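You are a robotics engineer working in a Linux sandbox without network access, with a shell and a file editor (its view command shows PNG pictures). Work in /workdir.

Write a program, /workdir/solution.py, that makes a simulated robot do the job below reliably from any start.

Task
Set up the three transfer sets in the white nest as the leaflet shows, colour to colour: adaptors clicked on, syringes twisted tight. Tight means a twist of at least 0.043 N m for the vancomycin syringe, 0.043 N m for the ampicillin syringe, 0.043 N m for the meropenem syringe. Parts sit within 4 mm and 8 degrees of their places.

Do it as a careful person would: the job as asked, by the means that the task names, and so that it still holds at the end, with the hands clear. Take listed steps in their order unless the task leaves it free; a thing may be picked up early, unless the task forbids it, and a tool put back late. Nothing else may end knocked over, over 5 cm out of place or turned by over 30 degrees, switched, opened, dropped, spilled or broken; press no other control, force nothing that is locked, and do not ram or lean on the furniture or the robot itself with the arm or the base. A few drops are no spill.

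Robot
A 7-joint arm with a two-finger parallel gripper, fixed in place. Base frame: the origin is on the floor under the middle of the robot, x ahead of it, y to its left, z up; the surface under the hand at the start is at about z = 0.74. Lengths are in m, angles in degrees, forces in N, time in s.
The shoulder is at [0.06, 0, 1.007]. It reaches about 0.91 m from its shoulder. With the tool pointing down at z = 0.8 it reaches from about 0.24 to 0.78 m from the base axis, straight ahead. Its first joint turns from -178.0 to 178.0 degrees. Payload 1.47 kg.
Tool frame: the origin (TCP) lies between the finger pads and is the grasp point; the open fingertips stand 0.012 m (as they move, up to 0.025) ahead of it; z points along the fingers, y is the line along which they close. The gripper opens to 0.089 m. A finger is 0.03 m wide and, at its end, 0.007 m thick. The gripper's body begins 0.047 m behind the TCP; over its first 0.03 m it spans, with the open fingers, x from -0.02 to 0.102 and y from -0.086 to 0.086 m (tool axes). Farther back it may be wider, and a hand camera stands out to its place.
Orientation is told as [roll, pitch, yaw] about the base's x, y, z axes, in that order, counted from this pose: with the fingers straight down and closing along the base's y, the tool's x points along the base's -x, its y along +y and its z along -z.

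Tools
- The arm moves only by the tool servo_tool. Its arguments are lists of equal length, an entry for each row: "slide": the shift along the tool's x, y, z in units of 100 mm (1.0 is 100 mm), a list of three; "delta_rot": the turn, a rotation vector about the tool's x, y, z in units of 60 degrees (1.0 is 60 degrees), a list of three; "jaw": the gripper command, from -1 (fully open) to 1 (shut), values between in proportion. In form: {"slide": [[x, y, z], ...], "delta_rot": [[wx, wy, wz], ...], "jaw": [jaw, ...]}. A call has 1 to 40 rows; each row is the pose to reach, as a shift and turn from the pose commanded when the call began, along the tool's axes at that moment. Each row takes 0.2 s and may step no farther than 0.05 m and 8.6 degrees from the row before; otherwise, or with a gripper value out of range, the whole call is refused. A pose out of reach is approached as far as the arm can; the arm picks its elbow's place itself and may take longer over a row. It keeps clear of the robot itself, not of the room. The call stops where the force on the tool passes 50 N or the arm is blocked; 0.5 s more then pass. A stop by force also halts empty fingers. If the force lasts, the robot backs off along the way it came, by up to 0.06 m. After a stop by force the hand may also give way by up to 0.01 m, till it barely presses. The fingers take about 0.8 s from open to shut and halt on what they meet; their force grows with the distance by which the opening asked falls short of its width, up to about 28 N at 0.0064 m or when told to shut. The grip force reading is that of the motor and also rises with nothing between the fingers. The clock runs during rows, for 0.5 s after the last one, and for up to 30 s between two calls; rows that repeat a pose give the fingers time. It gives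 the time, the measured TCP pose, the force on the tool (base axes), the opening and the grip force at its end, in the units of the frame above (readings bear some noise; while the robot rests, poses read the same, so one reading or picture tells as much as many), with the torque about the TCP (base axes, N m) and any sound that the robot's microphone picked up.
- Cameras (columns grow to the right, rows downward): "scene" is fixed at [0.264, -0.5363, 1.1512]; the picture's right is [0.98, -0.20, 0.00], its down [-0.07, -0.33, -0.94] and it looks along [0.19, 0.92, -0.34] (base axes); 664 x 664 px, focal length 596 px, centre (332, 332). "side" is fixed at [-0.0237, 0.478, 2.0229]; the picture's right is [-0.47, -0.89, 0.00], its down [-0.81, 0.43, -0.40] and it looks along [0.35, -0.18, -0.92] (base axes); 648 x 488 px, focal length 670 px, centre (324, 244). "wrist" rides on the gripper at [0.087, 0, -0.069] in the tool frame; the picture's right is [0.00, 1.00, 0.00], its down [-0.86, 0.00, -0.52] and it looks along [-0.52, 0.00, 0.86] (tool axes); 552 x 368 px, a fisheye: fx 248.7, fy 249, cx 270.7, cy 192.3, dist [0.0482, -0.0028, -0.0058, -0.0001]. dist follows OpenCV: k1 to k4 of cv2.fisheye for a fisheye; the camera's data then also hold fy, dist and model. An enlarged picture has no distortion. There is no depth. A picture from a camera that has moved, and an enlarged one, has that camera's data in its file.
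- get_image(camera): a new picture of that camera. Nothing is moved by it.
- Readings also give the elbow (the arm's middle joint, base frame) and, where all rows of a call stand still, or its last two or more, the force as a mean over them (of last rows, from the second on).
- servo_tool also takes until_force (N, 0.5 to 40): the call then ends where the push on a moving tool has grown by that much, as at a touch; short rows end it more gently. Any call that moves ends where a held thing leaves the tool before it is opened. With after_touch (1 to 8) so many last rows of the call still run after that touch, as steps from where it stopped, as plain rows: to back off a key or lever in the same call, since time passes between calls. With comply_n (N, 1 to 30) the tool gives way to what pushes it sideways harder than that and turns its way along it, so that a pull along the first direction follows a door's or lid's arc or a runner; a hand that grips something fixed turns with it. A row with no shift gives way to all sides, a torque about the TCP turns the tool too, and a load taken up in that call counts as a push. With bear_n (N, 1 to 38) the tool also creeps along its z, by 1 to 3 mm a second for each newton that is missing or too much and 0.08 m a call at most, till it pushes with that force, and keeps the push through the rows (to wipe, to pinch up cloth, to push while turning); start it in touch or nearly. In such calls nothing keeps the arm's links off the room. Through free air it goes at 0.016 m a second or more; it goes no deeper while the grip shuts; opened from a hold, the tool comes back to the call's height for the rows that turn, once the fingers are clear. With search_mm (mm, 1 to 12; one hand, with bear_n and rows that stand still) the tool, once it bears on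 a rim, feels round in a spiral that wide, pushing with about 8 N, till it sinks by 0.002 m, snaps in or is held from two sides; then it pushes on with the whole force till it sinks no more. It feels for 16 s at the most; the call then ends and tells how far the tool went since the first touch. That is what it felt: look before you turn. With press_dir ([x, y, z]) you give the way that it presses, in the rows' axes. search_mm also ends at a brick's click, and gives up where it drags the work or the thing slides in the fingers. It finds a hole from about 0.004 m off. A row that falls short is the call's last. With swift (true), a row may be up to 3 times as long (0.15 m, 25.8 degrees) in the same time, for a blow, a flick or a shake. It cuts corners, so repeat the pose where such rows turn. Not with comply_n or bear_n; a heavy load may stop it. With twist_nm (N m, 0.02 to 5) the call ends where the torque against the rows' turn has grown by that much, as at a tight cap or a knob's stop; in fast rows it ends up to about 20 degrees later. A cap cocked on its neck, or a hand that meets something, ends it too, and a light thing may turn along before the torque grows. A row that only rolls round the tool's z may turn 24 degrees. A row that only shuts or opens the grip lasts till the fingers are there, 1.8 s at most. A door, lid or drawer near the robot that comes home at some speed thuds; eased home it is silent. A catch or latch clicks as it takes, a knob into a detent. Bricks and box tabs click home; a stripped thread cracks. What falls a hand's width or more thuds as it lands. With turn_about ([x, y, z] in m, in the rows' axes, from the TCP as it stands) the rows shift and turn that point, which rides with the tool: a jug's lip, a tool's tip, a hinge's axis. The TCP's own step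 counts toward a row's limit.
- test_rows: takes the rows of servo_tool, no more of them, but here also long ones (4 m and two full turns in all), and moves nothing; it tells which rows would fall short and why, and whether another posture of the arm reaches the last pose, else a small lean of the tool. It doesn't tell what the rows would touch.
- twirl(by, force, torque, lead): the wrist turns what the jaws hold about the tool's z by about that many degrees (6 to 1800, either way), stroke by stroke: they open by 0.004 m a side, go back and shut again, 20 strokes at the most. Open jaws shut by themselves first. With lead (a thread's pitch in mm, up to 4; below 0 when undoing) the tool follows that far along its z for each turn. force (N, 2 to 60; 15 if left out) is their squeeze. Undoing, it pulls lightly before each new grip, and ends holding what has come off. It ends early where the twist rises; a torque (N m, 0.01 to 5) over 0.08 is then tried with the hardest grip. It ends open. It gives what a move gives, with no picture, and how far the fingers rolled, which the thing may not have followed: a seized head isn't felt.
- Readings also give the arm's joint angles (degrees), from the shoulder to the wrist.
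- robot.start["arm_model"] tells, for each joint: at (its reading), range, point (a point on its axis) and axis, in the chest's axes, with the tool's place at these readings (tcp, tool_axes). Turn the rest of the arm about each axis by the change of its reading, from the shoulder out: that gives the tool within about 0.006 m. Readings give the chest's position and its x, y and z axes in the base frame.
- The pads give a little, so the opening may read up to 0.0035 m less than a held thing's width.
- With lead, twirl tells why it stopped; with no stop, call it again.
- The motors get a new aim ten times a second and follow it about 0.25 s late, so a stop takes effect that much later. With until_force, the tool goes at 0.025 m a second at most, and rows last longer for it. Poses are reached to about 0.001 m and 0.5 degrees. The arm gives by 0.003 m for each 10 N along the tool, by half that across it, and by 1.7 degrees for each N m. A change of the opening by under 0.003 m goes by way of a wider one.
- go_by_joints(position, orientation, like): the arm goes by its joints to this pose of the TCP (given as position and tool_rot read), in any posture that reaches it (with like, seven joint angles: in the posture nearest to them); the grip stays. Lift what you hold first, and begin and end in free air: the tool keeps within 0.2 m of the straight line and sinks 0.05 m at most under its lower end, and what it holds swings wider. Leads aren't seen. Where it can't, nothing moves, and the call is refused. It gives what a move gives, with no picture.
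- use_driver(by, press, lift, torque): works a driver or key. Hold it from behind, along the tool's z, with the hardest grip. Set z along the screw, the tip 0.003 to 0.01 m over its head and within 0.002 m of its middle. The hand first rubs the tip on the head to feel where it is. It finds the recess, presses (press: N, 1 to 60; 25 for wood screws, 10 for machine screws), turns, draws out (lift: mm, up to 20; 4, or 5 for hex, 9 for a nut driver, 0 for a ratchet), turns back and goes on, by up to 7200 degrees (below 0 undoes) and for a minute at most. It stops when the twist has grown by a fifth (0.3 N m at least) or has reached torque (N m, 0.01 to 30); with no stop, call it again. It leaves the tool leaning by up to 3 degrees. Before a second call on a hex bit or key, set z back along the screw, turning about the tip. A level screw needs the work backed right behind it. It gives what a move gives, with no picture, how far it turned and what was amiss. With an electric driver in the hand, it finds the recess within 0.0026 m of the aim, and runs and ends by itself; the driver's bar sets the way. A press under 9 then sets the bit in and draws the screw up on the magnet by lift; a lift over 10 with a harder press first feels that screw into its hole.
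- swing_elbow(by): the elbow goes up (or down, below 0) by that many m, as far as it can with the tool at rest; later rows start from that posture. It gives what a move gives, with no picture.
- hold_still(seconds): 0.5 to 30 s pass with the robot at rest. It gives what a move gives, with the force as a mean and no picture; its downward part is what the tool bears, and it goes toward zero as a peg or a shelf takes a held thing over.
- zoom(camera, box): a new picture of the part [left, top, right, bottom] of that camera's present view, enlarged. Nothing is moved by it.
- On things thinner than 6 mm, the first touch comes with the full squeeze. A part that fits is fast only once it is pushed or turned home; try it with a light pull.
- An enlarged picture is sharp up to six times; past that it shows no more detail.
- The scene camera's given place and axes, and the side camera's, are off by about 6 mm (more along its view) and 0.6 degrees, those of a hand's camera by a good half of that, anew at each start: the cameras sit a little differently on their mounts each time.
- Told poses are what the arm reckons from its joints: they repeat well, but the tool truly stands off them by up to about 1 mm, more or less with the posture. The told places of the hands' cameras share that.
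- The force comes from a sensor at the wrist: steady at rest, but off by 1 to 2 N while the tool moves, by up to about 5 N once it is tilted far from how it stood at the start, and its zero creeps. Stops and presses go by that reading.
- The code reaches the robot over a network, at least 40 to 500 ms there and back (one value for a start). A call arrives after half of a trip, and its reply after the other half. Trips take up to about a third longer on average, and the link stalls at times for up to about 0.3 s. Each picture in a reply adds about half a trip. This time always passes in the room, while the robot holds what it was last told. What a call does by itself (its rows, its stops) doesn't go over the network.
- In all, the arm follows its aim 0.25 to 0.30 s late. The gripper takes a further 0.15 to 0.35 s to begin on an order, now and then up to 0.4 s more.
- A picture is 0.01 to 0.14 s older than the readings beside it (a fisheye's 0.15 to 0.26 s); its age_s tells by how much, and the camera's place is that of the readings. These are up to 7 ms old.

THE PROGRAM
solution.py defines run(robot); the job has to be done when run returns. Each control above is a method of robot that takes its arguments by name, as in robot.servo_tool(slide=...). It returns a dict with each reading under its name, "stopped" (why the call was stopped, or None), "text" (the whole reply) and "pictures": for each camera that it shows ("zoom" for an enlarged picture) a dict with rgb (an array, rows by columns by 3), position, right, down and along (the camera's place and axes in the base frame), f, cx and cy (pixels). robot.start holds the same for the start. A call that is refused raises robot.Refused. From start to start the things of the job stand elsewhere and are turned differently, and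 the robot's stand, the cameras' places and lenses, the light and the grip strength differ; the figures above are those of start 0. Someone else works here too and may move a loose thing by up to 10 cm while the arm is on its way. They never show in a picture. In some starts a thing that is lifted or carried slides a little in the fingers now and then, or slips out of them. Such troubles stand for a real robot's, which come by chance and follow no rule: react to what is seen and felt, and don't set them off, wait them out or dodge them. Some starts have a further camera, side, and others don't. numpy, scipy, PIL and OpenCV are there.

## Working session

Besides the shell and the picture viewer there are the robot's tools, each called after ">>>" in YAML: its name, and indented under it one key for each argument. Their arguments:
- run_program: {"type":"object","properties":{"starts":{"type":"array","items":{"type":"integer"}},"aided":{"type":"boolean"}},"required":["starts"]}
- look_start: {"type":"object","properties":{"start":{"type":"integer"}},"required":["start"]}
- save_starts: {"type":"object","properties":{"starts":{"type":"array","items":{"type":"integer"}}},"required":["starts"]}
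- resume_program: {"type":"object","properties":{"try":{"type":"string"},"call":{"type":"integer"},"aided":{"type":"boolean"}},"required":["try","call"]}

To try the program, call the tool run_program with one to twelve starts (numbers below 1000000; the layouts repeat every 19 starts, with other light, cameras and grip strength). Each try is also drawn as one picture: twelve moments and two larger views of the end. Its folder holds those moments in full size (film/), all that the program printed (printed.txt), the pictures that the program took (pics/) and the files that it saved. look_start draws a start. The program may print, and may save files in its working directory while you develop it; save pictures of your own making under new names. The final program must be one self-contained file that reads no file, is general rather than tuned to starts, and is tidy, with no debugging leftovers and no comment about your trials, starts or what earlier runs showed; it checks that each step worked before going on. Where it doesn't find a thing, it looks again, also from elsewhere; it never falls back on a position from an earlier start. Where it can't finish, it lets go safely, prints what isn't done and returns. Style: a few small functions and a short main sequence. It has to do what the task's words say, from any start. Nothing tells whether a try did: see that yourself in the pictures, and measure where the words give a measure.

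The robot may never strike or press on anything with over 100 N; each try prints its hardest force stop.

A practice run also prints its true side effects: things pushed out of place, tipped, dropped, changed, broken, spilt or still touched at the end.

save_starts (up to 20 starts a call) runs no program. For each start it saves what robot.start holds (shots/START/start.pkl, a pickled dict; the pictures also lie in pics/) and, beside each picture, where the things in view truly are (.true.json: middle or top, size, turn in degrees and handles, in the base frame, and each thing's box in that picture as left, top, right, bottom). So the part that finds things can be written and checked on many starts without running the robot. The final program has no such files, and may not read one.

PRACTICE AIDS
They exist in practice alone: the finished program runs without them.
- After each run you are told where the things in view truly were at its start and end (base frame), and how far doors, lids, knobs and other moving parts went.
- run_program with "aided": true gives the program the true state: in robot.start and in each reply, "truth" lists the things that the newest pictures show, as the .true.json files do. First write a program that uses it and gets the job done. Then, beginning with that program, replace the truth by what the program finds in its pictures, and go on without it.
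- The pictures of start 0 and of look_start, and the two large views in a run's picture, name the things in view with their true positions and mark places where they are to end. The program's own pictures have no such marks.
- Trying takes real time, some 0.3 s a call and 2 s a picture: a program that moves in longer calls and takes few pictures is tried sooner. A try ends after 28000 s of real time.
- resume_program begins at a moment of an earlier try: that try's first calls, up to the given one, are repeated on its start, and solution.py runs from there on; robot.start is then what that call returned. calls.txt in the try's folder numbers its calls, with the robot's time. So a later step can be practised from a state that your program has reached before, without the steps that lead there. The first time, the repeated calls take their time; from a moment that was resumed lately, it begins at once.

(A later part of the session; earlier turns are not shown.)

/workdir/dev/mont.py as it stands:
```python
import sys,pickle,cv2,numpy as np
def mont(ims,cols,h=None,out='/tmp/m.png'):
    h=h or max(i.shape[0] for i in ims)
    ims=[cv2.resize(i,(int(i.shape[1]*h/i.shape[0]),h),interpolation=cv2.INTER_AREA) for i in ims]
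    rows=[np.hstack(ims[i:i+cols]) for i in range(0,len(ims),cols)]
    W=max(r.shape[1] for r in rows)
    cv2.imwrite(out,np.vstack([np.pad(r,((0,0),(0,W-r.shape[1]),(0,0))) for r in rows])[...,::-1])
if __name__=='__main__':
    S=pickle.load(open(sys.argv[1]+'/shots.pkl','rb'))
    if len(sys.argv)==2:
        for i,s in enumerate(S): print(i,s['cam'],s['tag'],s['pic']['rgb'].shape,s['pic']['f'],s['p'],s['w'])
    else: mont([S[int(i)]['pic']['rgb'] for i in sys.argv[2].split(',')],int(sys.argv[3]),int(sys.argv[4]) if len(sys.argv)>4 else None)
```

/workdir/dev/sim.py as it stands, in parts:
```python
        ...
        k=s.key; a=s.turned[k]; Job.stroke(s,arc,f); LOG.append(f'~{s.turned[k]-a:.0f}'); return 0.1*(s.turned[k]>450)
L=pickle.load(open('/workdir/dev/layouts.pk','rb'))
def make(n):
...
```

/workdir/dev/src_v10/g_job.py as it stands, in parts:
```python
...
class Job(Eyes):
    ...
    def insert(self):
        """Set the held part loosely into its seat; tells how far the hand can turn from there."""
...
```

>>> run_program:
  starts: [112,113,114,115,116,117,118,119,120,121,122,123]
  aided: false

```text
start 112: the program ran to its end; ended at 903 s after 532 calls; force stops 0; side effects: none; picture: runs/037_start112/film.png
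truly, at the start (base frame, m): vial nest middle [0.522, -0.001, 0.755], turned 97.0 degrees; open vancomycin vial middle [0.361, 0.373, 0.776], turned -45.0 degrees; open ampicillin vial middle [0.404, 0.23, 0.78], turned 59.0 degrees; open meropenem vial middle [0.601, 0.159, 0.761], turned -169.0 degrees; blue vial adaptor middle [0.414, 0.471, 0.758], turned 2.0 degrees; vancomycin syringe middle [0.619, 0.076, 0.797], turned 159.0 degrees; green vial adaptor middle [0.415, 0.153, 0.758], turned -98.0 degrees; ampicillin syringe middle [0.408, 0.091, 0.797], turned -11.0 degrees; red vial adaptor middle [0.586, 0.486, 0.758], turned -105.0 degrees; meropenem syringe middle [0.491, 0.335, 0.803], turned -173.0 degrees; transfer batch leaflet middle [0.77, 0.1, 0.873], turned -90.0 degrees
truly, at the end (base frame, m): vial nest middle [0.522, -0.001, 0.755], turned 97.0 degrees; open vancomycin vial middle [0.526, -0.076, 0.787], turned -157.0 degrees; open ampicillin vial middle [0.516, -0.002, 0.787], turned 132.0 degrees; open meropenem vial middle [0.507, 0.073, 0.787], turned -171.0 degrees; blue vial adaptor middle [0.526, -0.076, 0.832], turned -110.0 degrees; vancomycin syringe middle [0.526, -0.076, 0.9], turned 97.0 degrees; green vial adaptor middle [0.516, -0.002, 0.832], turned -16.0 degrees; ampicillin syringe middle [0.516, -0.002, 0.9], turned 97.0 degrees; red vial adaptor middle [0.507, 0.073, 0.832], turned 171.0 degrees; meropenem syringe middle [0.507, 0.073, 0.9], turned 97.0 degrees; transfer batch leaflet middle [0.77, 0.1, 0.873], turned -90.0 degrees
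The green syringe is tight: the last twist was 0.090 N m.
The blue syringe is tight: the last twist was 0.141 N m.
The red syringe is tight: the last twist was 0.090 N m.
All three sets are fitted and tight.

start 113: the program ran to its end; ended at 1266 s after 718 calls; force stops 0; side effects: none; picture: runs/037_start113/film.png
truly, at the start (base frame, m): vial nest middle [0.351, 0.326, 0.755], turned -126.0 degrees; open vancomycin vial middle [-0.014, 0.696, 0.776], turned 169.0 degrees; open ampicillin vial middle [0.282, 0.501, 0.776], turned 120.0 degrees; open meropenem vial middle [-0.032, 0.582, 0.776], turned -158.0 degrees; blue vial adaptor middle [0.246, 0.37, 0.758], turned 6.0 degrees; vancomycin syringe middle [0.116, 0.656, 0.804], turned 40.0 degrees; green vial adaptor middle [0.208, 0.414, 0.758], turned 108.0 degrees; ampicillin syringe middle [0.195, 0.78, 0.75], turned -15.0 degrees; red vial adaptor middle [0.062, 0.482, 0.758], turned 104.0 degrees; meropenem syringe middle [0.023, 0.521, 0.797], turned -165.0 degrees; transfer set board middle [0.138, 0.597, 0.763], turned -45.0 degrees
truly, at the end (base frame, m): vial nest middle [0.351, 0.326, 0.755], turned -126.0 degrees; open vancomycin vial middle [0.4, 0.384, 0.787], turned 5.0 degrees; open ampicillin vial middle [0.357, 0.323, 0.787], turned 14.0 degrees; open meropenem vial middle [0.313, 0.262, 0.787], turned 38.0 degrees; blue vial adaptor middle [0.4, 0.384, 0.832], turned -134.0 degrees; vancomycin syringe middle [0.4, 0.384, 0.9], turned -126.0 degrees; green vial adaptor middle [0.357, 0.323, 0.832], turned 11.0 degrees; ampicillin syringe middle [0.357, 0.324, 0.9], turned -126.0 degrees; red vial adaptor middle [0.313, 0.262, 0.832], turned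 69.0 degrees; meropenem syringe middle [0.313, 0.262, 0.9], turned 54.0 degrees; transfer batch leaflet middle [0.473, 0.598, 0.873], turned -40.0 degrees
Looking again: the fingers did not get hold of the green adaptor.
The red syringe is tight: the last twist was 0.141 N m.
The blue syringe is tight: the last twist was 0.100 N m.
The green syringe is tight: the last twist was 0.120 N m.
All three sets are fitted and tight.

start 114: the program ran to its end; ended at 994 s after 584 calls; force stops 0; side effects: none; picture: runs/037_start114/film.png
truly, at the start (base frame, m): vial nest middle [0.468, 0.022, 0.755], turned -176.0 degrees; open vancomycin vial middle [0.429, 0.159, 0.776], turned -133.0 degrees; open ampicillin vial middle [0.428, 0.531, 0.776], turned -113.0 degrees; open meropenem vial middle [0.551, 0.163, 0.776], turned -167.0 degrees; blue vial adaptor middle [0.333, 0.262, 0.758], turned -158.0 degrees; vancomycin syringe middle [0.625, 0.53, 0.797], turned 11.0 degrees; green vial adaptor middle [0.422, 0.423, 0.764], turned 21.0 degrees; ampicillin syringe middle [0.717, 0.473, 0.797], turned -167.0 degrees; red vial adaptor middle [0.634, 0.315, 0.761], turned 115.0 degrees; meropenem syringe middle [0.464, 0.314, 0.803], turned -169.0 degrees
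truly, at the end (base frame, m): vial nest middle [0.468, 0.022, 0.755], turned -176.0 degrees; open vancomycin vial middle [0.544, 0.022, 0.787], turned 86.0 degrees; open ampicillin vial middle [0.469, 0.016, 0.787], turned 103.0 degrees; open meropenem vial middle [0.394, 0.01, 0.787], turned 66.0 degrees; blue vial adaptor middle [0.544, 0.022, 0.832], turned 42.0 degrees; vancomycin syringe middle [0.544, 0.022, 0.9], turned -176.0 degrees; green vial adaptor middle [0.469, 0.016, 0.832], turned -125.0 degrees; ampicillin syringe middle [0.469, 0.016, 0.9], turned 5.0 degrees; red vial adaptor middle [0.394, 0.01, 0.832], turned -165.0 degrees; meropenem syringe middle [0.394, 0.01, 0.9], turned 4.0 degrees; transfer batch leaflet middle [0.762, 0.141, 0.873], turned -90.0 degrees
The red syringe is tight: the last twist was 0.119 N m.
The blue syringe is tight: the last twist was 0.100 N m.
The green syringe is tight: the last twist was 0.110 N m.
All three sets are fitted and tight.

start 115: the program ran to its end; ended at 862 s after 552 calls; force stops 0; side effects: none; picture: runs/037_start115/film.png
truly, at the start (base frame, m): vial nest middle [0.728, 0.012, 0.755], turned -101.0 degrees; open vancomycin vial middle [0.406, 0.124, 0.776], turned -52.0 degrees; open ampicillin vial middle [0.567, 0.092, 0.776], turned 103.0 degrees; open meropenem vial middle [0.355, 0.243, 0.782], turned 65.0 degrees; blue vial adaptor middle [0.461, 0.419, 0.758], turned -135.0 degrees; vancomycin syringe middle [0.447, 0.083, 0.797], turned 20.0 degrees; green vial adaptor middle [0.61, 0.447, 0.758], turned 99.0 degrees; ampicillin syringe middle [0.398, 0.402, 0.797], turned 43.0 degrees; red vial adaptor middle [0.525, -0.02, 0.758], turned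 -158.0 degrees; meropenem syringe middle [0.513, 0.378, 0.797], turned 19.0 degrees; transfer set board middle [0.491, 0.244, 0.763], turned -45.0 degrees
truly, at the end (base frame, m): vial nest middle [0.728, 0.012, 0.755], turned -101.0 degrees; open vancomycin vial middle [0.748, 0.085, 0.787], turned 105.0 degrees; open ampicillin vial middle [0.734, 0.012, 0.787], turned 36.0 degrees; open meropenem vial middle [0.72, -0.062, 0.787], turned 27.0 degrees; blue vial adaptor middle [0.749, 0.085, 0.832], turned -15.0 degrees; vancomycin syringe middle [0.749, 0.085, 0.9], turned -101.0 degrees; green vial adaptor middle [0.734, 0.012, 0.832], turned -45.0 degrees; ampicillin syringe middle [0.734, 0.012, 0.9], turned -101.0 degrees; red vial adaptor middle [0.72, -0.062, 0.832], turned 162.0 degrees; meropenem syringe middle [0.72, -0.062, 0.9], turned -101.0 degrees; transfer set board middle [0.491, 0.244, 0.763], turned -45.0 degrees
The blue syringe is tight: the last twist was 0.115 N m.
The green syringe is tight: the last twist was 0.131 N m.
The red syringe is tight: the last twist was 0.090 N m.
All three sets are fitted and tight.

start 116: the program ran to its end; ended at 771 s after 497 calls; force stops 0; side effects: none; picture: runs/037_start116/film.png
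truly, at the start (base frame, m): vial nest middle [0.559, -0.311, 0.755], turned -119.0 degrees; open vancomycin vial middle [0.426, 0.189, 0.776], turned -98.0 degrees; open ampicillin vial middle [0.74, 0.082, 0.776], turned 124.0 degrees; open meropenem vial middle [0.497, -0.126, 0.776], turned -178.0 degrees; blue vial adaptor middle [0.383, 0.128, 0.758], turned 87.0 degrees; vancomycin syringe middle [0.638, -0.011, 0.797], turned 146.0 degrees; green vial adaptor middle [0.561, 0.005, 0.764], turned -23.0 degrees; ampicillin syringe middle [0.514, 0.208, 0.797], turned -42.0 degrees; red vial adaptor middle [0.467, 0.054, 0.764], turned -84.0 degrees; meropenem syringe middle [0.402, -0.192, 0.797], turned 133.0 degrees; transfer batch leaflet middle [0.77, -0.2, 0.873], turned -90.0 degrees
truly, at the end (base frame, m): vial nest middle [0.559, -0.311, 0.755], turned -119.0 degrees; open vancomycin vial middle [0.601, -0.248, 0.787], turned 144.0 degrees; open ampicillin vial middle [0.564, -0.314, 0.787], turned -99.0 degrees; open meropenem vial middle [0.528, -0.38, 0.787], turned -33.0 degrees; blue vial adaptor middle [0.601, -0.248, 0.832], turned -8.0 degrees; vancomycin syringe middle [0.601, -0.248, 0.9], turned 61.0 degrees; green vial adaptor middle [0.564, -0.314, 0.832], turned -127.0 degrees; ampicillin syringe middle [0.564, -0.314, 0.9], turned -119.0 degrees; red vial adaptor middle [0.528, -0.38, 0.832], turned 22.0 degrees; meropenem syringe middle [0.528, -0.38, 0.9], turned -119.0 degrees
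The red syringe is tight: the last twist was 0.099 N m.
The green syringe is tight: the last twist was 0.090 N m.
The blue syringe is tight: the last twist was 0.110 N m.
All three sets are fitted and tight.

start 117: the program ran to its end; ended at 1065 s after 581 calls; force stops 0; side effects: none; picture: runs/037_start117/film.png
truly, at the start (base frame, m): vial nest middle [0.491, 0.406, 0.755], turned 135.0 degrees; open vancomycin vial middle [0.307, 0.806, 0.776], turned -178.0 degrees; open ampicillin vial middle [0.362, 0.606, 0.78], turned -100.0 degrees; open meropenem vial middle [0.182, 0.754, 0.779], turned 118.0 degrees; blue vial adaptor middle [0.146, 0.418, 0.758], turned -114.0 degrees; vancomycin syringe middle [0.407, 0.56, 0.797], turned 172.0 degrees; green vial adaptor middle [0.08, 0.544, 0.758], turned -145.0 degrees; ampicillin syringe middle [0.235, 0.364, 0.797], turned -92.0 degrees; red vial adaptor middle [0.279, 0.418, 0.758], turned 148.0 degrees; meropenem syringe middle [0.187, 0.511, 0.803], turned -102.0 degrees; transfer set board middle [0.209, 0.597, 0.763], turned -45.0 degrees
truly, at the end (base frame, m): vial nest middle [0.491, 0.406, 0.755], turned 135.0 degrees; open vancomycin vial middle [0.539, 0.35, 0.787], turned 25.0 degrees; open ampicillin vial middle [0.486, 0.402, 0.787], turned 17.0 degrees; open meropenem vial middle [0.434, 0.456, 0.787], turned -84.0 degrees; blue vial adaptor middle [0.539, 0.35, 0.832], turned -7.0 degrees; vancomycin syringe middle [0.54, 0.35, 0.9], turned -45.0 degrees; green vial adaptor middle [0.486, 0.402, 0.832], turned 126.0 degrees; ampicillin syringe middle [0.486, 0.402, 0.9], turned 135.0 degrees; red vial adaptor middle [0.434, 0.456, 0.832], turned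 -75.0 degrees; meropenem syringe middle [0.433, 0.456, 0.9], turned -45.0 degrees; transfer set board middle [0.209, 0.597, 0.763], turned -45.0 degrees; transfer batch leaflet middle [0.544, 0.615, 0.873], turned -45.0 degrees
Looking again: the fingers did not get hold of the blue adaptor.
The blue syringe is tight: the last twist was 0.121 N m.
The red syringe is tight: the last twist was 0.120 N m.
The green syringe is tight: the last twist was 0.089 N m.
All three sets are fitted and tight.

start 118: the program ran to its end; ended at 809 s after 494 calls; force stops 0; side effects: none; picture: runs/037_start118/film.png
truly, at the start (base frame, m): vial nest middle [0.634, 0.047, 0.755], turned 122.0 degrees; open vancomycin vial middle [0.281, 0.257, 0.776], turned 73.0 degrees; open ampicillin vial middle [0.242, 0.39, 0.776], turned 142.0 degrees; open meropenem vial middle [0.381, 0.279, 0.782], turned 148.0 degrees; blue vial adaptor middle [0.484, 0.417, 0.758], turned 154.0 degrees; vancomycin syringe middle [0.423, 0.094, 0.797], turned -43.0 degrees; green vial adaptor middle [0.362, 0.515, 0.758], turned -91.0 degrees; ampicillin syringe middle [0.489, 0.501, 0.797], turned -109.0 degrees; red vial adaptor middle [0.649, 0.203, 0.758], turned -78.0 degrees; meropenem syringe middle [0.279, 0.338, 0.797], turned -136.0 degrees; transfer set board middle [0.421, 0.315, 0.763], turned -45.0 degrees
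truly, at the end (base frame, m): vial nest middle [0.634, 0.047, 0.755], turned 122.0 degrees; open vancomycin vial middle [0.669, -0.019, 0.787], turned -160.0 degrees; open ampicillin vial middle [0.629, 0.045, 0.787], turned -49.0 degrees; open meropenem vial middle [0.589, 0.107, 0.787], turned -70.0 degrees; blue vial adaptor middle [0.669, -0.019, 0.832], turned -84.0 degrees; vancomycin syringe middle [0.669, -0.019, 0.9], turned 122.0 degrees; green vial adaptor middle [0.629, 0.045, 0.832], turned 166.0 degrees; ampicillin syringe middle [0.629, 0.044, 0.9], turned 122.0 degrees; red vial adaptor middle [0.589, 0.107, 0.832], turned 103.0 degrees; meropenem syringe middle [0.589, 0.107, 0.9], turned -58.0 degrees; transfer set board middle [0.421, 0.315, 0.763], turned -45.0 degrees; transfer batch leaflet middle [0.798, 0.268, 0.873], turned -44.0 degrees
The blue syringe is tight: the last twist was 0.101 N m.
The red syringe is tight: the last twist was 0.119 N m.
The green syringe is tight: the last twist was 0.131 N m.
All three sets are fitted and tight.

start 119: the program ran to its end; ended at 934 s after 496 calls; force stops 0; side effects: none; picture: runs/037_start119/film.png
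truly, at the start (base frame, m): vial nest middle [0.569, 0.077, 0.755], turned -96.0 degrees; open vancomycin vial middle [0.391, 0.144, 0.776], turned 3.0 degrees; open ampicillin vial middle [0.298, 0.421, 0.776], turned -25.0 degrees; open meropenem vial middle [0.231, 0.351, 0.776], turned 30.0 degrees; blue vial adaptor middle [0.383, 0.298, 0.764], turned -47.0 degrees; vancomycin syringe middle [0.646, 0.245, 0.797], turned -71.0 degrees; green vial adaptor middle [0.542, 0.478, 0.758], turned 40.0 degrees; ampicillin syringe middle [0.32, 0.211, 0.797], turned -140.0 degrees; red vial adaptor middle [0.68, 0.175, 0.758], turned -26.0 degrees; meropenem syringe middle [0.388, 0.515, 0.797], turned -35.0 degrees; transfer set board middle [0.434, 0.315, 0.763], turned -45.0 degrees; transfer batch leaflet middle [0.775, 0.312, 0.873], turned -43.0 degrees
truly, at the end (base frame, m): vial nest middle [0.569, 0.077, 0.755], turned -96.0 degrees; open vancomycin vial middle [0.583, 0.152, 0.787], turned -15.0 degrees; open ampicillin vial middle [0.576, 0.077, 0.787], turned -104.0 degrees; open meropenem vial middle [0.568, 0.002, 0.787], turned 107.0 degrees; blue vial adaptor middle [0.583, 0.152, 0.832], turned -127.0 degrees; vancomycin syringe middle [0.583, 0.152, 0.9], turned 85.0 degrees; green vial adaptor middle [0.576, 0.077, 0.832], turned -116.0 degrees; ampicillin syringe middle [0.576, 0.077, 0.9], turned 85.0 degrees; red vial adaptor middle [0.568, 0.002, 0.832], turned 136.0 degrees; meropenem syringe middle [0.568, 0.002, 0.9], turned -95.0 degrees; transfer set board middle [0.434, 0.315, 0.763], turned -45.0 degrees; transfer batch leaflet middle [0.775, 0.312, 0.873], turned -43.0 degrees
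The blue syringe is tight: the last twist was 0.099 N m.
The green syringe is tight: the last twist was 0.080 N m.
The red syringe is tight: the last twist was 0.091 N m.
All three sets are fitted and tight.

start 120: the program ran to its end; ended at 926 s after 595 calls; force stops 0; side effects: none; picture: runs/037_start120/film.png
truly, at the start (base frame, m): vial nest middle [0.433, 0.408, 0.755], turned 59.0 degrees; open vancomycin vial middle [0.21, 0.59, 0.782], turned -102.0 degrees; open ampicillin vial middle [0.307, 0.449, 0.776], turned -138.0 degrees; open meropenem vial middle [0.059, 0.777, 0.776], turned 172.0 degrees; blue vial adaptor middle [0.221, 0.476, 0.758], turned 7.0 degrees; vancomycin syringe middle [0.262, 0.544, 0.797], turned 174.0 degrees; green vial adaptor middle [0.365, 0.578, 0.758], turned 31.0 degrees; ampicillin syringe middle [0.144, 0.532, 0.797], turned 18.0 degrees; red vial adaptor middle [0.151, 0.668, 0.764], turned -35.0 degrees; meropenem syringe middle [0.3, 0.625, 0.803], turned -93.0 degrees
truly, at the end (base frame, m): vial nest middle [0.433, 0.408, 0.755], turned 59.0 degrees; open vancomycin vial middle [0.389, 0.348, 0.787], turned -159.0 degrees; open ampicillin vial middle [0.427, 0.412, 0.787], turned 104.0 degrees; open meropenem vial middle [0.466, 0.477, 0.787], turned 26.0 degrees; blue vial adaptor middle [0.389, 0.348, 0.832], turned 81.0 degrees; vancomycin syringe middle [0.389, 0.348, 0.9], turned 59.0 degrees; green vial adaptor middle [0.427, 0.412, 0.832], turned 47.0 degrees; ampicillin syringe middle [0.428, 0.412, 0.9], turned -121.0 degrees; red vial adaptor middle [0.466, 0.477, 0.832], turned 176.0 degrees; meropenem syringe middle [0.466, 0.477, 0.9], turned 59.0 degrees
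The red syringe is tight: the last twist was 0.100 N m.
The blue syringe is tight: the last twist was 0.122 N m.
The green syringe is tight: the last twist was 0.120 N m.
All three sets are fitted and tight.

start 121: the program ran to its end; ended at 808 s after 502 calls; force stops 0; side effects: none; picture: runs/037_start121/film.png
truly, at the start (base frame, m): vial nest middle [0.603, 0.088, 0.755], turned -71.0 degrees; open vancomycin vial middle [0.715, 0.166, 0.776], turned -47.0 degrees; open ampicillin vial middle [0.668, 0.213, 0.776], turned 133.0 degrees; open meropenem vial middle [0.355, 0.482, 0.776], turned 16.0 degrees; blue vial adaptor middle [0.504, 0.502, 0.758], turned 144.0 degrees; vancomycin syringe middle [0.473, 0.55, 0.797], turned 67.0 degrees; green vial adaptor middle [0.453, 0.171, 0.761], turned -129.0 degrees; ampicillin syringe middle [0.204, 0.353, 0.797], turned 69.0 degrees; red vial adaptor middle [0.329, 0.293, 0.764], turned 13.0 degrees; meropenem syringe middle [0.274, 0.406, 0.797], turned 106.0 degrees
truly, at the end (base frame, m): vial nest middle [0.603, 0.088, 0.755], turned -71.0 degrees; open vancomycin vial middle [0.585, 0.161, 0.787], turned 144.0 degrees; open ampicillin vial middle [0.609, 0.09, 0.787], turned 63.0 degrees; open meropenem vial middle [0.632, 0.019, 0.787], turned 129.0 degrees; blue vial adaptor middle [0.585, 0.161, 0.832], turned 13.0 degrees; vancomycin syringe middle [0.585, 0.161, 0.9], turned 109.0 degrees; green vial adaptor middle [0.609, 0.09, 0.832], turned 159.0 degrees; ampicillin syringe middle [0.609, 0.09, 0.9], turned -71.0 degrees; red vial adaptor middle [0.632, 0.019, 0.832], turned 136.0 degrees; meropenem syringe middle [0.632, 0.02, 0.9], turned 109.0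 degrees
The blue syringe is tight: the last twist was 0.100 N m.
The red syringe is tight: the last twist was 0.120 N m.
The green syringe is tight: the last twist was 0.129 N m.
All three sets are fitted and tight.

start 122: the program ran to its end; ended at 843 s after 523 calls; force stops 0; side effects: none; picture: runs/037_start122/film.png
truly, at the start (base frame, m): vial nest middle [0.578, 0.062, 0.755], turned -140.0 degrees; open vancomycin vial middle [0.33, 0.183, 0.761], turned -50.0 degrees; open ampicillin vial middle [0.446, 0.426, 0.776], turned 170.0 degrees; open meropenem vial middle [0.356, 0.343, 0.776], turned -164.0 degrees; blue vial adaptor middle [0.552, 0.197, 0.764], turned -138.0 degrees; vancomycin syringe middle [0.486, 0.117, 0.803], turned -57.0 degrees; green vial adaptor middle [0.531, 0.4, 0.758], turned -142.0 degrees; ampicillin syringe middle [0.774, 0.063, 0.797], turned -2.0 degrees; red vial adaptor middle [0.726, -0.03, 0.758], turned 56.0 degrees; meropenem syringe middle [0.417, 0.277, 0.803], turned -24.0 degrees; transfer set board middle [0.491, 0.244, 0.763], turned -45.0 degrees
truly, at the end (base frame, m): vial nest middle [0.578, 0.062, 0.755], turned -140.0 degrees; open vancomycin vial middle [0.64, 0.106, 0.787], turned -33.0 degrees; open ampicillin vial middle [0.583, 0.058, 0.787], turned 49.0 degrees; open meropenem vial middle [0.525, 0.009, 0.787], turned 43.0 degrees; blue vial adaptor middle [0.64, 0.106, 0.832], turned 134.0 degrees; vancomycin syringe middle [0.639, 0.106, 0.9], turned -140.0 degrees; green vial adaptor middle [0.583, 0.058, 0.832], turned 84.0 degrees; ampicillin syringe middle [0.583, 0.058, 0.9], turned -140.0 degrees; red vial adaptor middle [0.525, 0.009, 0.832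], turned -10.0 degrees; meropenem syringe middle [0.525, 0.009, 0.9], turned -140.0 degrees; transfer set board middle [0.491, 0.244, 0.763], turned -45.0 degrees
The blue syringe is tight: the last twist was 0.081 N m.
The red syringe is tight: the last twist was 0.081 N m.
The green syringe is tight: the last twist was 0.110 N m.
All three sets are fitted and tight.

start 123: the program ran to its end; ended at 831 s after 521 calls; force stops 0; side effects: none; picture: runs/037_start123/film.png
truly, at the start (base frame, m): vial nest middle [0.715, 0.017, 0.755], turned -141.0 degrees; open vancomycin vial middle [0.342, 0.343, 0.776], turned 127.0 degrees; open ampicillin vial middle [0.497, 0.115, 0.782], turned 53.0 degrees; open meropenem vial middle [0.509, 0.29, 0.782], turned -55.0 degrees; blue vial adaptor middle [0.52, 0.523, 0.758], turned -23.0 degrees; vancomycin syringe middle [0.664, 0.219, 0.797], turned 113.0 degrees; green vial adaptor middle [0.277, 0.234, 0.758], turned -112.0 degrees; ampicillin syringe middle [0.55, 0.386, 0.797], turned 116.0 degrees; red vial adaptor middle [0.54, 0.066, 0.758], turned 130.0 degrees; meropenem syringe middle [0.452, 0.187, 0.803], turned -61.0 degrees; transfer set board middle [0.492, 0.244, 0.763], turned -45.0 degrees
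truly, at the end (base frame, m): vial nest middle [0.715, 0.017, 0.755], turned -141.0 degrees; open vancomycin vial middle [0.777, 0.06, 0.787], turned 63.0 degrees; open ampicillin vial middle [0.719, 0.012, 0.787], turned 5.0 degrees; open meropenem vial middle [0.66, -0.035, 0.787], turned -163.0 degrees; blue vial adaptor middle [0.777, 0.06, 0.832], turned -135.0 degrees; vancomycin syringe middle [0.778, 0.059, 0.9], turned 39.0 degrees; green vial adaptor middle [0.719, 0.012, 0.832], turned 137.0 degrees; ampicillin syringe middle [0.719, 0.012, 0.9], turned -141.0 degrees; red vial adaptor middle [0.66, -0.035, 0.832], turned 34.0 degrees; meropenem syringe middle [0.66, -0.035, 0.9], turned -141.0 degrees; transfer set board middle [0.492, 0.244, 0.763], turned -45.0 degrees
The blue syringe is tight: the last twist was 0.114 N m.
The red syringe is tight: the last twist was 0.089 N m.
The green syringe is tight: the last twist was 0.090 N m.
All three sets are fitted and tight.
```

>>> run_program:
  starts: [124,125,126,127,128,129,130,1008,2009,30012,400013,500017]
  aided: false

```text
start 124: the program ran to its end; ended at 2012 s after 1119 calls; force stops 0; side effects: none; picture: runs/038_start124/film.png
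truly, at the start (base frame, m): vial nest middle [0.565, 0.086, 0.755], turned -104.0 degrees; open vancomycin vial middle [0.444, 0.116, 0.776], turned 109.0 degrees; open ampicillin vial middle [0.549, 0.498, 0.78], turned 106.0 degrees; open meropenem vial middle [0.383, 0.367, 0.776], turned -89.0 degrees; blue vial adaptor middle [0.435, 0.366, 0.764], turned 168.0 degrees; vancomycin syringe middle [0.561, 0.436, 0.803], turned -4.0 degrees; green vial adaptor middle [0.408, 0.463, 0.762], turned -9.0 degrees; ampicillin syringe middle [0.406, 0.31, 0.797], turned -66.0 degrees; red vial adaptor middle [0.638, 0.41, 0.758], turned -51.0 degrees; meropenem syringe middle [0.433, 0.517, 0.797], turned 37.0 degrees; transfer set board middle [0.52, 0.375, 0.763], turned -90.0 degrees; transfer batch leaflet middle [0.763, 0.116, 0.873], turned -89.0 degrees
truly, at the end (base frame, m): vial nest middle [0.565, 0.086, 0.755], turned -104.0 degrees; open vancomycin vial middle [0.589, 0.158, 0.787], turned 53.0 degrees; open ampicillin vial middle [0.571, 0.085, 0.787], turned -87.0 degrees; open meropenem vial middle [0.554, 0.012, 0.787], turned -91.0 degrees; blue vial adaptor middle [0.589, 0.158, 0.832], turned 63.0 degrees; vancomycin syringe middle [0.589, 0.158, 0.9], turned -103.0 degrees; green vial adaptor middle [0.571, 0.085, 0.832], turned 114.0 degrees; ampicillin syringe middle [0.571, 0.085, 0.9], turned 77.0 degrees; red vial adaptor middle [0.554, 0.012, 0.832], turned 147.0 degrees; meropenem syringe middle [0.554, 0.012, 0.9], turned -103.0 degrees; transfer batch leaflet middle [0.763, 0.116, 0.873], turned -89.0 degrees; transfer set board middle [0.52, 0.375, 0.763], turned -90.0 degrees
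Looking again: the green vial slipped out.
Looking again: the fingers did not get hold of the green vial.
Looking again: the fingers did not get hold of the green vial.
Looking again: the fingers did not get hold of the green vial.
Looking again: the fingers did not get hold of the green vial.
Looking again: the fingers did not get hold of the green vial.
Looking again: the fingers did not get hold of the red adaptor.
The green syringe is tight: the last twist was 0.110 N m.
The blue syringe is tight: the last twist was 0.089 N m.
The red syringe is tight: the last twist was 0.110 N m.
All three sets are fitted and tight.

start 125: the program ran to its end; ended at 891 s after 573 calls; force stops 0; side effects: none; picture: runs/038_start125/film.png
truly, at the start (base frame, m): vial nest middle [0.456, 0.408, 0.755], turned 146.0 degrees; open vancomycin vial middle [0.117, 0.366, 0.776], turned 179.0 degrees; open ampicillin vial middle [0.081, 0.712, 0.776], turned 36.0 degrees; open meropenem vial middle [0.018, 0.475, 0.776], turned 31.0 degrees; blue vial adaptor middle [0.356, 0.56, 0.758], turned 48.0 degrees; vancomycin syringe middle [0.013, 0.541, 0.797], turned -180.0 degrees; green vial adaptor middle [0.301, 0.409, 0.758], turned 18.0 degrees; ampicillin syringe middle [0.264, 0.526, 0.803], turned -5.0 degrees; red vial adaptor middle [0.195, 0.433, 0.764], turned -76.0 degrees; meropenem syringe middle [-0.006, 0.6, 0.797], turned 103.0 degrees; transfer set board middle [0.175, 0.52, 0.763], turned 0.0 degrees
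truly, at the end (base frame, m): vial nest middle [0.456, 0.408, 0.755], turned 146.0 degrees; open vancomycin vial middle [0.515, 0.362, 0.787], turned 87.0 degrees; open ampicillin vial middle [0.452, 0.404, 0.787], turned 131.0 degrees; open meropenem vial middle [0.39, 0.447, 0.787], turned 148.0 degrees; blue vial adaptor middle [0.515, 0.362, 0.832], turned -16.0 degrees; vancomycin syringe middle [0.515, 0.362, 0.9], turned -34.0 degrees; green vial adaptor middle [0.452, 0.404, 0.832], turned 167.0 degrees; ampicillin syringe middle [0.452, 0.404, 0.9], turned 146.0 degrees; red vial adaptor middle [0.39, 0.447, 0.832], turned -157.0 degrees; meropenem syringe middle [0.39, 0.447, 0.9], turned -34.0 degrees; transfer set board middle [0.175, 0.52, 0.763], turned 0.0 degrees
Looking again: the blue vial is not where it was thought to be.
The green syringe is tight: the last twist was 0.121 N m.
The red syringe is tight: the last twist was 0.131 N m.
The blue syringe is tight: the last twist was 0.119 N m.
All three sets are fitted and tight.

start 126: the program ran to its end; ended at 953 s after 492 calls; force stops 0; side effects: none; picture: runs/038_start126/film.png
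truly, at the start (base frame, m): vial nest middle [0.616, 0.088, 0.755], turned -113.0 degrees; open vancomycin vial middle [0.469, 0.191, 0.776], turned 12.0 degrees; open ampicillin vial middle [0.631, 0.294, 0.779], turned -164.0 degrees; open meropenem vial middle [0.658, 0.602, 0.776], turned 112.0 degrees; blue vial adaptor middle [0.423, 0.46, 0.758], turned -65.0 degrees; vancomycin syringe middle [0.569, 0.263, 0.797], turned 97.0 degrees; green vial adaptor middle [0.554, 0.573, 0.758], turned 142.0 degrees; ampicillin syringe middle [0.397, 0.292, 0.797], turned 11.0 degrees; red vial adaptor middle [0.515, 0.367, 0.764], turned 21.0 degrees; meropenem syringe middle [0.413, 0.349, 0.797], turned 118.0 degrees; transfer set board middle [0.57, 0.425, 0.763], turned -90.0 degrees
truly, at the end (base frame, m): vial nest middle [0.616, 0.088, 0.755], turned -113.0 degrees; open vancomycin vial middle [0.651, 0.155, 0.787], turned -37.0 degrees; open ampicillin vial middle [0.622, 0.086, 0.787], turned 115.0 degrees; open meropenem vial middle [0.593, 0.018, 0.787], turned -143.0 degrees; blue vial adaptor middle [0.651, 0.155, 0.832], turned -178.0 degrees; vancomycin syringe middle [0.651, 0.155, 0.9], turned -113.0 degrees; green vial adaptor middle [0.622, 0.086, 0.832], turned 29.0 degrees; ampicillin syringe middle [0.622, 0.086, 0.9], turned -113.0 degrees; red vial adaptor middle [0.593, 0.018, 0.832], turned 103.0 degrees; meropenem syringe middle [0.593, 0.017, 0.9], turned 67.0 degrees; transfer batch leaflet middle [0.818, 0.233, 0.873], turned -91.0 degrees
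The blue syringe is tight: the last twist was 0.090 N m.
The green syringe is tight: the last twist was 0.120 N m.
The red syringe is tight: the last twist was 0.110 N m.
All three sets are fitted and tight.

start 127: the program ran to its end; ended at 859 s after 522 calls; force stops 0; side effects: none; picture: runs/038_start127/film.png
truly, at the start (base frame, m): vial nest middle [0.691, 0.005, 0.755], turned 123.0 degrees; open vancomycin vial middle [0.441, 0.298, 0.782], turned -127.0 degrees; open ampicillin vial middle [0.391, 0.379, 0.776], turned 4.0 degrees; open meropenem vial middle [0.49, 0.153, 0.782], turned -42.0 degrees; blue vial adaptor middle [0.384, 0.162, 0.758], turned 87.0 degrees; vancomycin syringe middle [0.451, 0.425, 0.797], turned 53.0 degrees; green vial adaptor middle [0.608, 0.385, 0.758], turned -163.0 degrees; ampicillin syringe middle [0.334, 0.309, 0.797], turned -157.0 degrees; red vial adaptor middle [0.541, 0.197, 0.764], turned 7.0 degrees; meropenem syringe middle [0.616, 0.327, 0.779], turned 28.0 degrees; transfer set board middle [0.491, 0.244, 0.763], turned -45.0 degrees
truly, at the end (base frame, m): vial nest middle [0.69, 0.004, 0.755], turned 123.0 degrees; open vancomycin vial middle [0.727, -0.062, 0.787], turned 61.0 degrees; open ampicillin vial middle [0.686, 0.001, 0.787], turned 101.0 degrees; open meropenem vial middle [0.644, 0.064, 0.787], turned -137.0 degrees; blue vial adaptor middle [0.727, -0.062, 0.832], turned -89.0 degrees; vancomycin syringe middle [0.727, -0.062, 0.9], turned 124.0 degrees; green vial adaptor middle [0.686, 0.001, 0.832], turned -114.0 degrees; ampicillin syringe middle [0.686, 0.001, 0.9], turned -57.0 degrees; red vial adaptor middle [0.644, 0.064, 0.832], turned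 -105.0 degrees; meropenem syringe middle [0.644, 0.064, 0.9], turned 124.0 degrees; transfer set board middle [0.491, 0.244, 0.763], turned -45.0 degrees
The green syringe is tight: the last twist was 0.090 N m.
The blue syringe is tight: the last twist was 0.091 N m.
The red syringe is tight: the last twist was 0.089 N m.
All three sets are fitted and tight.

start 128: the program ran to its end; ended at 1117 s after 624 calls; force stops 0; side effects: none; picture: runs/038_start128/film.png
truly, at the start (base frame, m): vial nest middle [0.496, 0.473, 0.755], turned -121.0 degrees; open vancomycin vial middle [0.002, 0.407, 0.78], turned -134.0 degrees; open ampicillin vial middle [0.084, 0.729, 0.776], turned 139.0 degrees; open meropenem vial middle [0.189, 0.329, 0.776], turned 97.0 degrees; blue vial adaptor middle [0.317, 0.308, 0.758], turned 156.0 degrees; vancomycin syringe middle [0.336, 0.432, 0.797], turned -51.0 degrees; green vial adaptor middle [-0.01, 0.611, 0.758], turned 102.0 degrees; ampicillin syringe middle [0.078, 0.335, 0.797], turned 177.0 degrees; red vial adaptor middle [0.272, 0.565, 0.758], turned 128.0 degrees; meropenem syringe middle [0.348, 0.561, 0.797], turned -7.0 degrees; transfer set board middle [0.125, 0.47, 0.763], turned 0.0 degrees; transfer batch leaflet middle [0.386, 0.718, 0.873], turned -2.0 degrees
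truly, at the end (base frame, m): vial nest middle [0.496, 0.473, 0.755], turned -121.0 degrees; open vancomycin vial middle [0.54, 0.534, 0.787], turned 63.0 degrees; open ampicillin vial middle [0.501, 0.47, 0.787], turned 22.0 degrees; open meropenem vial middle [0.463, 0.406, 0.787], turned -29.0 degrees; blue vial adaptor middle [0.54, 0.534, 0.832], turned 66.0 degrees; vancomycin syringe middle [0.54, 0.534, 0.9], turned 60.0 degrees; green vial adaptor middle [0.501, 0.47, 0.832], turned -48.0 degrees; ampicillin syringe middle [0.501, 0.47, 0.9], turned 59.0 degrees; red vial adaptor middle [0.463, 0.406, 0.832], turned -66.0 degrees; meropenem syringe middle [0.463, 0.406, 0.9], turned -120.0 degrees; transfer set board middle [0.125, 0.47, 0.763], turned 0.0 degrees
The blue syringe is tight: the last twist was 0.120 N m.
The red syringe is tight: the last twist was 0.090 N m.
The green syringe is tight: the last twist was 0.080 N m.
All three sets are fitted and tight.

start 129: the program ran to its end; ended at 949 s after 600 calls; force stops 0; side effects: none; picture: runs/038_start129/film.png
truly, at the start (base frame, m): vial nest middle [0.69, -0.04, 0.755], turned -90.0 degrees; open vancomycin vial middle [0.6, -0.042, 0.776], turned -108.0 degrees; open ampicillin vial middle [0.766, -0.069, 0.776], turned 0.0 degrees; open meropenem vial middle [0.529, 0.302, 0.776], turned 76.0 degrees; blue vial adaptor middle [0.596, 0.015, 0.758], turned -30.0 degrees; vancomycin syringe middle [0.881, 0.294, 0.797], turned 125.0 degrees; green vial adaptor middle [0.64, 0.406, 0.758], turned 167.0 degrees; ampicillin syringe middle [0.623, 0.047, 0.754], turned 107.0 degrees; red vial adaptor middle [0.765, 0.383, 0.758], turned -59.0 degrees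; meropenem syringe middle [0.532, 0.23, 0.797], turned -116.0 degrees
truly, at the end (base frame, m): vial nest middle [0.69, -0.04, 0.755], turned -90.0 degrees; open vancomycin vial middle [0.696, 0.035, 0.787], turned 148.0 degrees; open ampicillin vial middle [0.696, -0.039, 0.787], turned 139.0 degrees; open meropenem vial middle [0.697, -0.115, 0.787], turned -46.0 degrees; blue vial adaptor middle [0.696, 0.035, 0.832], turned -75.0 degrees; vancomycin syringe middle [0.697, 0.035, 0.9], turned -90.0 degrees; green vial adaptor middle [0.696, -0.039, 0.832], turned -13.0 degrees; ampicillin syringe middle [0.696, -0.039, 0.9], turned -90.0 degrees; red vial adaptor middle [0.697, -0.115, 0.832], turned -148.0 degrees; meropenem syringe middle [0.697, -0.115, 0.9], turned 90.0 degrees
Looking again: the red vial slipped out.
The green syringe is tight: the last twist was 0.090 N m.
The red syringe is tight: the last twist was 0.119 N m.
The blue syringe is tight: the last twist was 0.110 N m.
All three sets are fitted and tight.

start 130: the program ran to its end; ended at 995 s after 593 calls; force stops 0; side effects: none; picture: runs/038_start130/film.png
truly, at the start (base frame, m): vial nest middle [0.597, 0.15, 0.755], turned 35.0 degrees; open vancomycin vial middle [0.466, 0.328, 0.78], turned 163.0 degrees; open ampicillin vial middle [0.495, 0.194, 0.776], turned 143.0 degrees; open meropenem vial middle [0.255, 0.409, 0.782], turned -117.0 degrees; blue vial adaptor middle [0.554, 0.323, 0.758], turned -15.0 degrees; vancomycin syringe middle [0.248, 0.499, 0.797], turned -122.0 degrees; green vial adaptor middle [0.436, 0.558, 0.758], turned -122.0 degrees; ampicillin syringe middle [0.403, 0.175, 0.797], turned -120.0 degrees; red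 vial adaptor middle [0.358, 0.572, 0.758], turned -13.0 degrees; meropenem syringe middle [0.327, 0.275, 0.803], turned -70.0 degrees; transfer set board middle [0.35, 0.385, 0.763], turned -45.0 degrees; transfer batch leaflet middle [0.689, 0.398, 0.873], turned -47.0 degrees
truly, at the end (base frame, m): vial nest middle [0.597, 0.15, 0.755], turned 35.0 degrees; open vancomycin vial middle [0.533, 0.113, 0.787], turned 68.0 degrees; open ampicillin vial middle [0.594, 0.156, 0.787], turned 34.0 degrees; open meropenem vial middle [0.655, 0.199, 0.787], turned 103.0 degrees; blue vial adaptor middle [0.533, 0.113, 0.832], turned -101.0 degrees; vancomycin syringe middle [0.533, 0.113, 0.9], turned 35.0 degrees; green vial adaptor middle [0.594, 0.156, 0.832], turned 94.0 degrees; ampicillin syringe middle [0.594, 0.156, 0.9], turned 35.0 degrees; red vial adaptor middle [0.655, 0.199, 0.832], turned -160.0 degrees; meropenem syringe middle [0.655, 0.199, 0.9], turned 35.0 degrees; transfer set board middle [0.35, 0.385, 0.763], turned -45.0 degrees; transfer batch leaflet middle [0.689, 0.398, 0.873], turned -47.0 degrees
The green syringe is tight: the last twist was 0.111 N m.
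The red syringe is tight: the last twist was 0.111 N m.
The blue syringe is tight: the last twist was 0.110 N m.
All three sets are fitted and tight.

start 1008: the program ran to its end; ended at 991 s after 617 calls; force stops 0; side effects: none; picture: runs/038_start1008/film.png
truly, at the start (base frame, m): vial nest middle [0.728, 0.012, 0.755], turned -101.0 degrees; open vancomycin vial middle [0.406, 0.124, 0.776], turned -52.0 degrees; open ampicillin vial middle [0.567, 0.092, 0.776], turned 103.0 degrees; open meropenem vial middle [0.355, 0.243, 0.782], turned 65.0 degrees; blue vial adaptor middle [0.461, 0.419, 0.758], turned -135.0 degrees; vancomycin syringe middle [0.447, 0.083, 0.797], turned 20.0 degrees; green vial adaptor middle [0.61, 0.447, 0.758], turned 99.0 degrees; ampicillin syringe middle [0.398, 0.402, 0.797], turned 43.0 degrees; red vial adaptor middle [0.525, -0.02, 0.758], turned -158.0 degrees; meropenem syringe middle [0.513, 0.378, 0.797], turned 19.0 degrees; transfer set board middle [0.491, 0.244, 0.763], turned -45.0 degrees
truly, at the end (base frame, m): vial nest middle [0.728, 0.012, 0.755], turned -101.0 degrees; open vancomycin vial middle [0.748, 0.086, 0.787], turned 106.0 degrees; open ampicillin vial middle [0.734, 0.012, 0.787], turned 35.0 degrees; open meropenem vial middle [0.72, -0.062, 0.787], turned 12.0 degrees; blue vial adaptor middle [0.748, 0.086, 0.832], turned 168.0 degrees; vancomycin syringe middle [0.749, 0.085, 0.9], turned -101.0 degrees; green vial adaptor middle [0.734, 0.012, 0.832], turned 163.0 degrees; ampicillin syringe middle [0.734, 0.012, 0.9], turned -101.0 degrees; red vial adaptor middle [0.72, -0.062, 0.832], turned 151.0 degrees; meropenem syringe middle [0.719, -0.062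, 0.9], turned -101.0 degrees; transfer set board middle [0.491, 0.244, 0.763], turned -45.0 degrees
Looking again: the fingers did not get hold of the red adaptor.
The blue syringe is tight: the last twist was 0.112 N m.
The green syringe is tight: the last twist was 0.117 N m.
The red syringe is tight: the last twist was 0.099 N m.
All three sets are fitted and tight.

start 2009: the program ran to its end; ended at 972 s after 621 calls; force stops 0; side effects: none; picture: runs/038_start2009/film.png
truly, at the start (base frame, m): vial nest middle [0.497, 0.473, 0.755], turned -121.0 degrees; open vancomycin vial middle [0.003, 0.407, 0.78], turned -134.0 degrees; open ampicillin vial middle [0.084, 0.729, 0.776], turned 139.0 degrees; open meropenem vial middle [0.189, 0.329, 0.776], turned 97.0 degrees; blue vial adaptor middle [0.317, 0.308, 0.758], turned 156.0 degrees; vancomycin syringe middle [0.336, 0.432, 0.797], turned -51.0 degrees; green vial adaptor middle [-0.01, 0.611, 0.758], turned 102.0 degrees; ampicillin syringe middle [0.079, 0.335, 0.797], turned 177.0 degrees; red vial adaptor middle [0.272, 0.565, 0.758], turned 128.0 degrees; meropenem syringe middle [0.348, 0.561, 0.797], turned -7.0 degrees; transfer set board middle [0.125, 0.47, 0.763], turned 0.0 degrees
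truly, at the end (base frame, m): vial nest middle [0.497, 0.473, 0.755], turned -121.0 degrees; open vancomycin vial middle [0.54, 0.535, 0.787], turned 48.0 degrees; open ampicillin vial middle [0.503, 0.47, 0.787], turned 23.0 degrees; open meropenem vial middle [0.464, 0.405, 0.787], turned -33.0 degrees; blue vial adaptor middle [0.54, 0.535, 0.832], turned 66.0 degrees; vancomycin syringe middle [0.54, 0.535, 0.9], turned 60.0 degrees; green vial adaptor middle [0.503, 0.47, 0.832], turned -64.0 degrees; ampicillin syringe middle [0.502, 0.47, 0.9], turned 59.0 degrees; red vial adaptor middle [0.464, 0.405, 0.832], turned -82.0 degrees; meropenem syringe middle [0.464, 0.405, 0.9], turned -121.0 degrees; transfer set board middle [0.125, 0.47, 0.763], turned 0.0 degrees
The blue syringe is tight: the last twist was 0.108 N m.
The red syringe is tight: the last twist was 0.129 N m.
The green syringe is tight: the last twist was 0.099 N m.
All three sets are fitted and tight.

start 30012: the program ran to its end; ended at 942 s after 500 calls; force stops 0; side effects: none; picture: runs/038_start30012/film.png
truly, at the start (base frame, m): vial nest middle [0.456, 0.408, 0.755], turned 146.0 degrees; open vancomycin vial middle [0.117, 0.366, 0.776], turned 179.0 degrees; open ampicillin vial middle [0.081, 0.712, 0.776], turned 36.0 degrees; open meropenem vial middle [0.018, 0.475, 0.776], turned 31.0 degrees; blue vial adaptor middle [0.356, 0.56, 0.758], turned 48.0 degrees; vancomycin syringe middle [0.013, 0.541, 0.797], turned -180.0 degrees; green vial adaptor middle [0.301, 0.409, 0.758], turned 18.0 degrees; ampicillin syringe middle [0.264, 0.526, 0.803], turned -5.0 degrees; red vial adaptor middle [0.195, 0.433, 0.764], turned -76.0 degrees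; meropenem syringe middle [-0.006, 0.6, 0.797], turned 103.0 degrees; transfer set board middle [0.175, 0.52, 0.763], turned 0.0 degrees
truly, at the end (base frame, m): vial nest middle [0.456, 0.408, 0.755], turned 146.0 degrees; open vancomycin vial middle [0.514, 0.362, 0.787], turned 86.0 degrees; open ampicillin vial middle [0.453, 0.404, 0.787], turned 127.0 degrees; open meropenem vial middle [0.391, 0.446, 0.787], turned 122.0 degrees; blue vial adaptor middle [0.514, 0.361, 0.832], turned -17.0 degrees; vancomycin syringe middle [0.514, 0.361, 0.9], turned -35.0 degrees; green vial adaptor middle [0.453, 0.404, 0.832], turned 165.0 degrees; ampicillin syringe middle [0.453, 0.404, 0.9], turned 146.0 degrees; red vial adaptor middle [0.391, 0.446, 0.832], turned 23.0 degrees; meropenem syringe middle [0.391, 0.446, 0.9], turned 145.0 degrees; transfer set board middle [0.175, 0.52, 0.763], turned 0.0 degrees
The green syringe is tight: the last twist was 0.091 N m.
The red syringe is tight: the last twist was 0.130 N m.
The blue syringe is tight: the last twist was 0.130 N m.
All three sets are fitted and tight.

start 400013: the program ran to its end; ended at 973 s after 588 calls; force stops 0; side effects: none; picture: runs/038_start400013/film.png
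truly, at the start (base frame, m): vial nest middle [0.433, 0.408, 0.755], turned 59.0 degrees; open vancomycin vial middle [0.21, 0.59, 0.782], turned -102.0 degrees; open ampicillin vial middle [0.307, 0.449, 0.776], turned -138.0 degrees; open meropenem vial middle [0.059, 0.777, 0.776], turned 172.0 degrees; blue vial adaptor middle [0.221, 0.476, 0.758], turned 7.0 degrees; vancomycin syringe middle [0.262, 0.544, 0.797], turned 174.0 degrees; green vial adaptor middle [0.365, 0.578, 0.758], turned 31.0 degrees; ampicillin syringe middle [0.144, 0.532, 0.797], turned 18.0 degrees; red vial adaptor middle [0.151, 0.668, 0.764], turned -35.0 degrees; meropenem syringe middle [0.3, 0.625, 0.803], turned -93.0 degrees
truly, at the end (base frame, m): vial nest middle [0.433, 0.408, 0.755], turned 59.0 degrees; open vancomycin vial middle [0.389, 0.347, 0.787], turned -162.0 degrees; open ampicillin vial middle [0.428, 0.411, 0.787], turned 90.0 degrees; open meropenem vial middle [0.466, 0.476, 0.787], turned 42.0 degrees; blue vial adaptor middle [0.389, 0.347, 0.832], turned 84.0 degrees; vancomycin syringe middle [0.389, 0.347, 0.9], turned 59.0 degrees; green vial adaptor middle [0.428, 0.411, 0.832], turned -135.0 degrees; ampicillin syringe middle [0.428, 0.411, 0.9], turned -121.0 degrees; red vial adaptor middle [0.466, 0.476, 0.832], turned -171.0 degrees; meropenem syringe middle [0.466, 0.476, 0.9], turned 59.0 degrees
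The red syringe is tight: the last twist was 0.099 N m.
The blue syringe is tight: the last twist was 0.130 N m.
The green syringe is tight: the last twist was 0.110 N m.
All three sets are fitted and tight.

start 500017: the program ran to its end; ended at 919 s after 539 calls; force stops 0; side effects: none; picture: runs/038_start500017/film.png
truly, at the start (base frame, m): vial nest middle [0.691, 0.005, 0.755], turned 123.0 degrees; open vancomycin vial middle [0.441, 0.298, 0.782], turned -127.0 degrees; open ampicillin vial middle [0.391, 0.379, 0.776], turned 4.0 degrees; open meropenem vial middle [0.49, 0.153, 0.782], turned -42.0 degrees; blue vial adaptor middle [0.384, 0.162, 0.758], turned 87.0 degrees; vancomycin syringe middle [0.451, 0.425, 0.797], turned 53.0 degrees; green vial adaptor middle [0.608, 0.385, 0.758], turned -163.0 degrees; ampicillin syringe middle [0.334, 0.309, 0.797], turned -157.0 degrees; red vial adaptor middle [0.541, 0.197, 0.764], turned 7.0 degrees; meropenem syringe middle [0.616, 0.327, 0.779], turned 28.0 degrees; transfer set board middle [0.491, 0.244, 0.763], turned -45.0 degrees
truly, at the end (base frame, m): vial nest middle [0.691, 0.005, 0.755], turned 123.0 degrees; open vancomycin vial middle [0.727, -0.062, 0.787], turned 43.0 degrees; open ampicillin vial middle [0.686, 0.002, 0.787], turned 102.0 degrees; open meropenem vial middle [0.645, 0.065, 0.787], turned -155.0 degrees; blue vial adaptor middle [0.727, -0.062, 0.832], turned -76.0 degrees; vancomycin syringe middle [0.726, -0.062, 0.9], turned 123.0 degrees; green vial adaptor middle [0.686, 0.002, 0.832], turned 63.0 degrees; ampicillin syringe middle [0.686, 0.002, 0.9], turned -57.0 degrees; red vial adaptor middle [0.645, 0.065, 0.832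], turned -108.0 degrees; meropenem syringe middle [0.645, 0.065, 0.9], turned 123.0 degrees; transfer set board middle [0.491, 0.244, 0.763], turned -45.0 degrees
The green syringe is tight: the last twist was 0.130 N m.
The blue syringe is tight: the last twist was 0.111 N m.
The red syringe is tight: the last twist was 0.130 N m.
All three sets are fitted and tight.
```

```bash
cd /workdir; grep -n get_image runs/038_start124/calls.txt | awk -F'[: ]' 'NR==1||$2-p>12{printf "%s(%ss) ",$2,$3}{p=$2}'; echo; ls runs/038_start124/pics | grep "scene.png" | tr '\n' ' '; python3 - <<'E'
import glob,os,sys,cv2
sys.path.insert(0,'/workdir/dev')
from mont import mont
fs=sorted(glob.glob('/workdir/runs/038_start124/pics/*.png'),key=lambda f:int(os.path.basename(f).split('_')[0]))
ims=[]
for i,f in enumerate(fs):
    if 'scene' in f and i>6:
        for g in fs[i-2:i]:
            im=cv2.imread(g)[...,::-1].copy(); im=cv2.resize(im,(int(im.shape[1]*260/im.shape[0]),260),interpolation=cv2.INTER_AREA)
            cv2.putText(im,os.path.basename(g)[:3],(5,20),0,0.6,(255,0,0),2); ims.append(im)
mont(ims,4,260)
E
```

```text
4(4.7s) 137(221.7s) 215(363.5s) 303(518.5s) 401(695.5s) 480(840.8s) 559(987.6s) 749(1332.8s) 
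000_scene.png 004_scene.png 162_scene.png 248_scene.png 342_scene.png 445_scene.png 527_scene.png 608_scene.png 805_scene.png 
```

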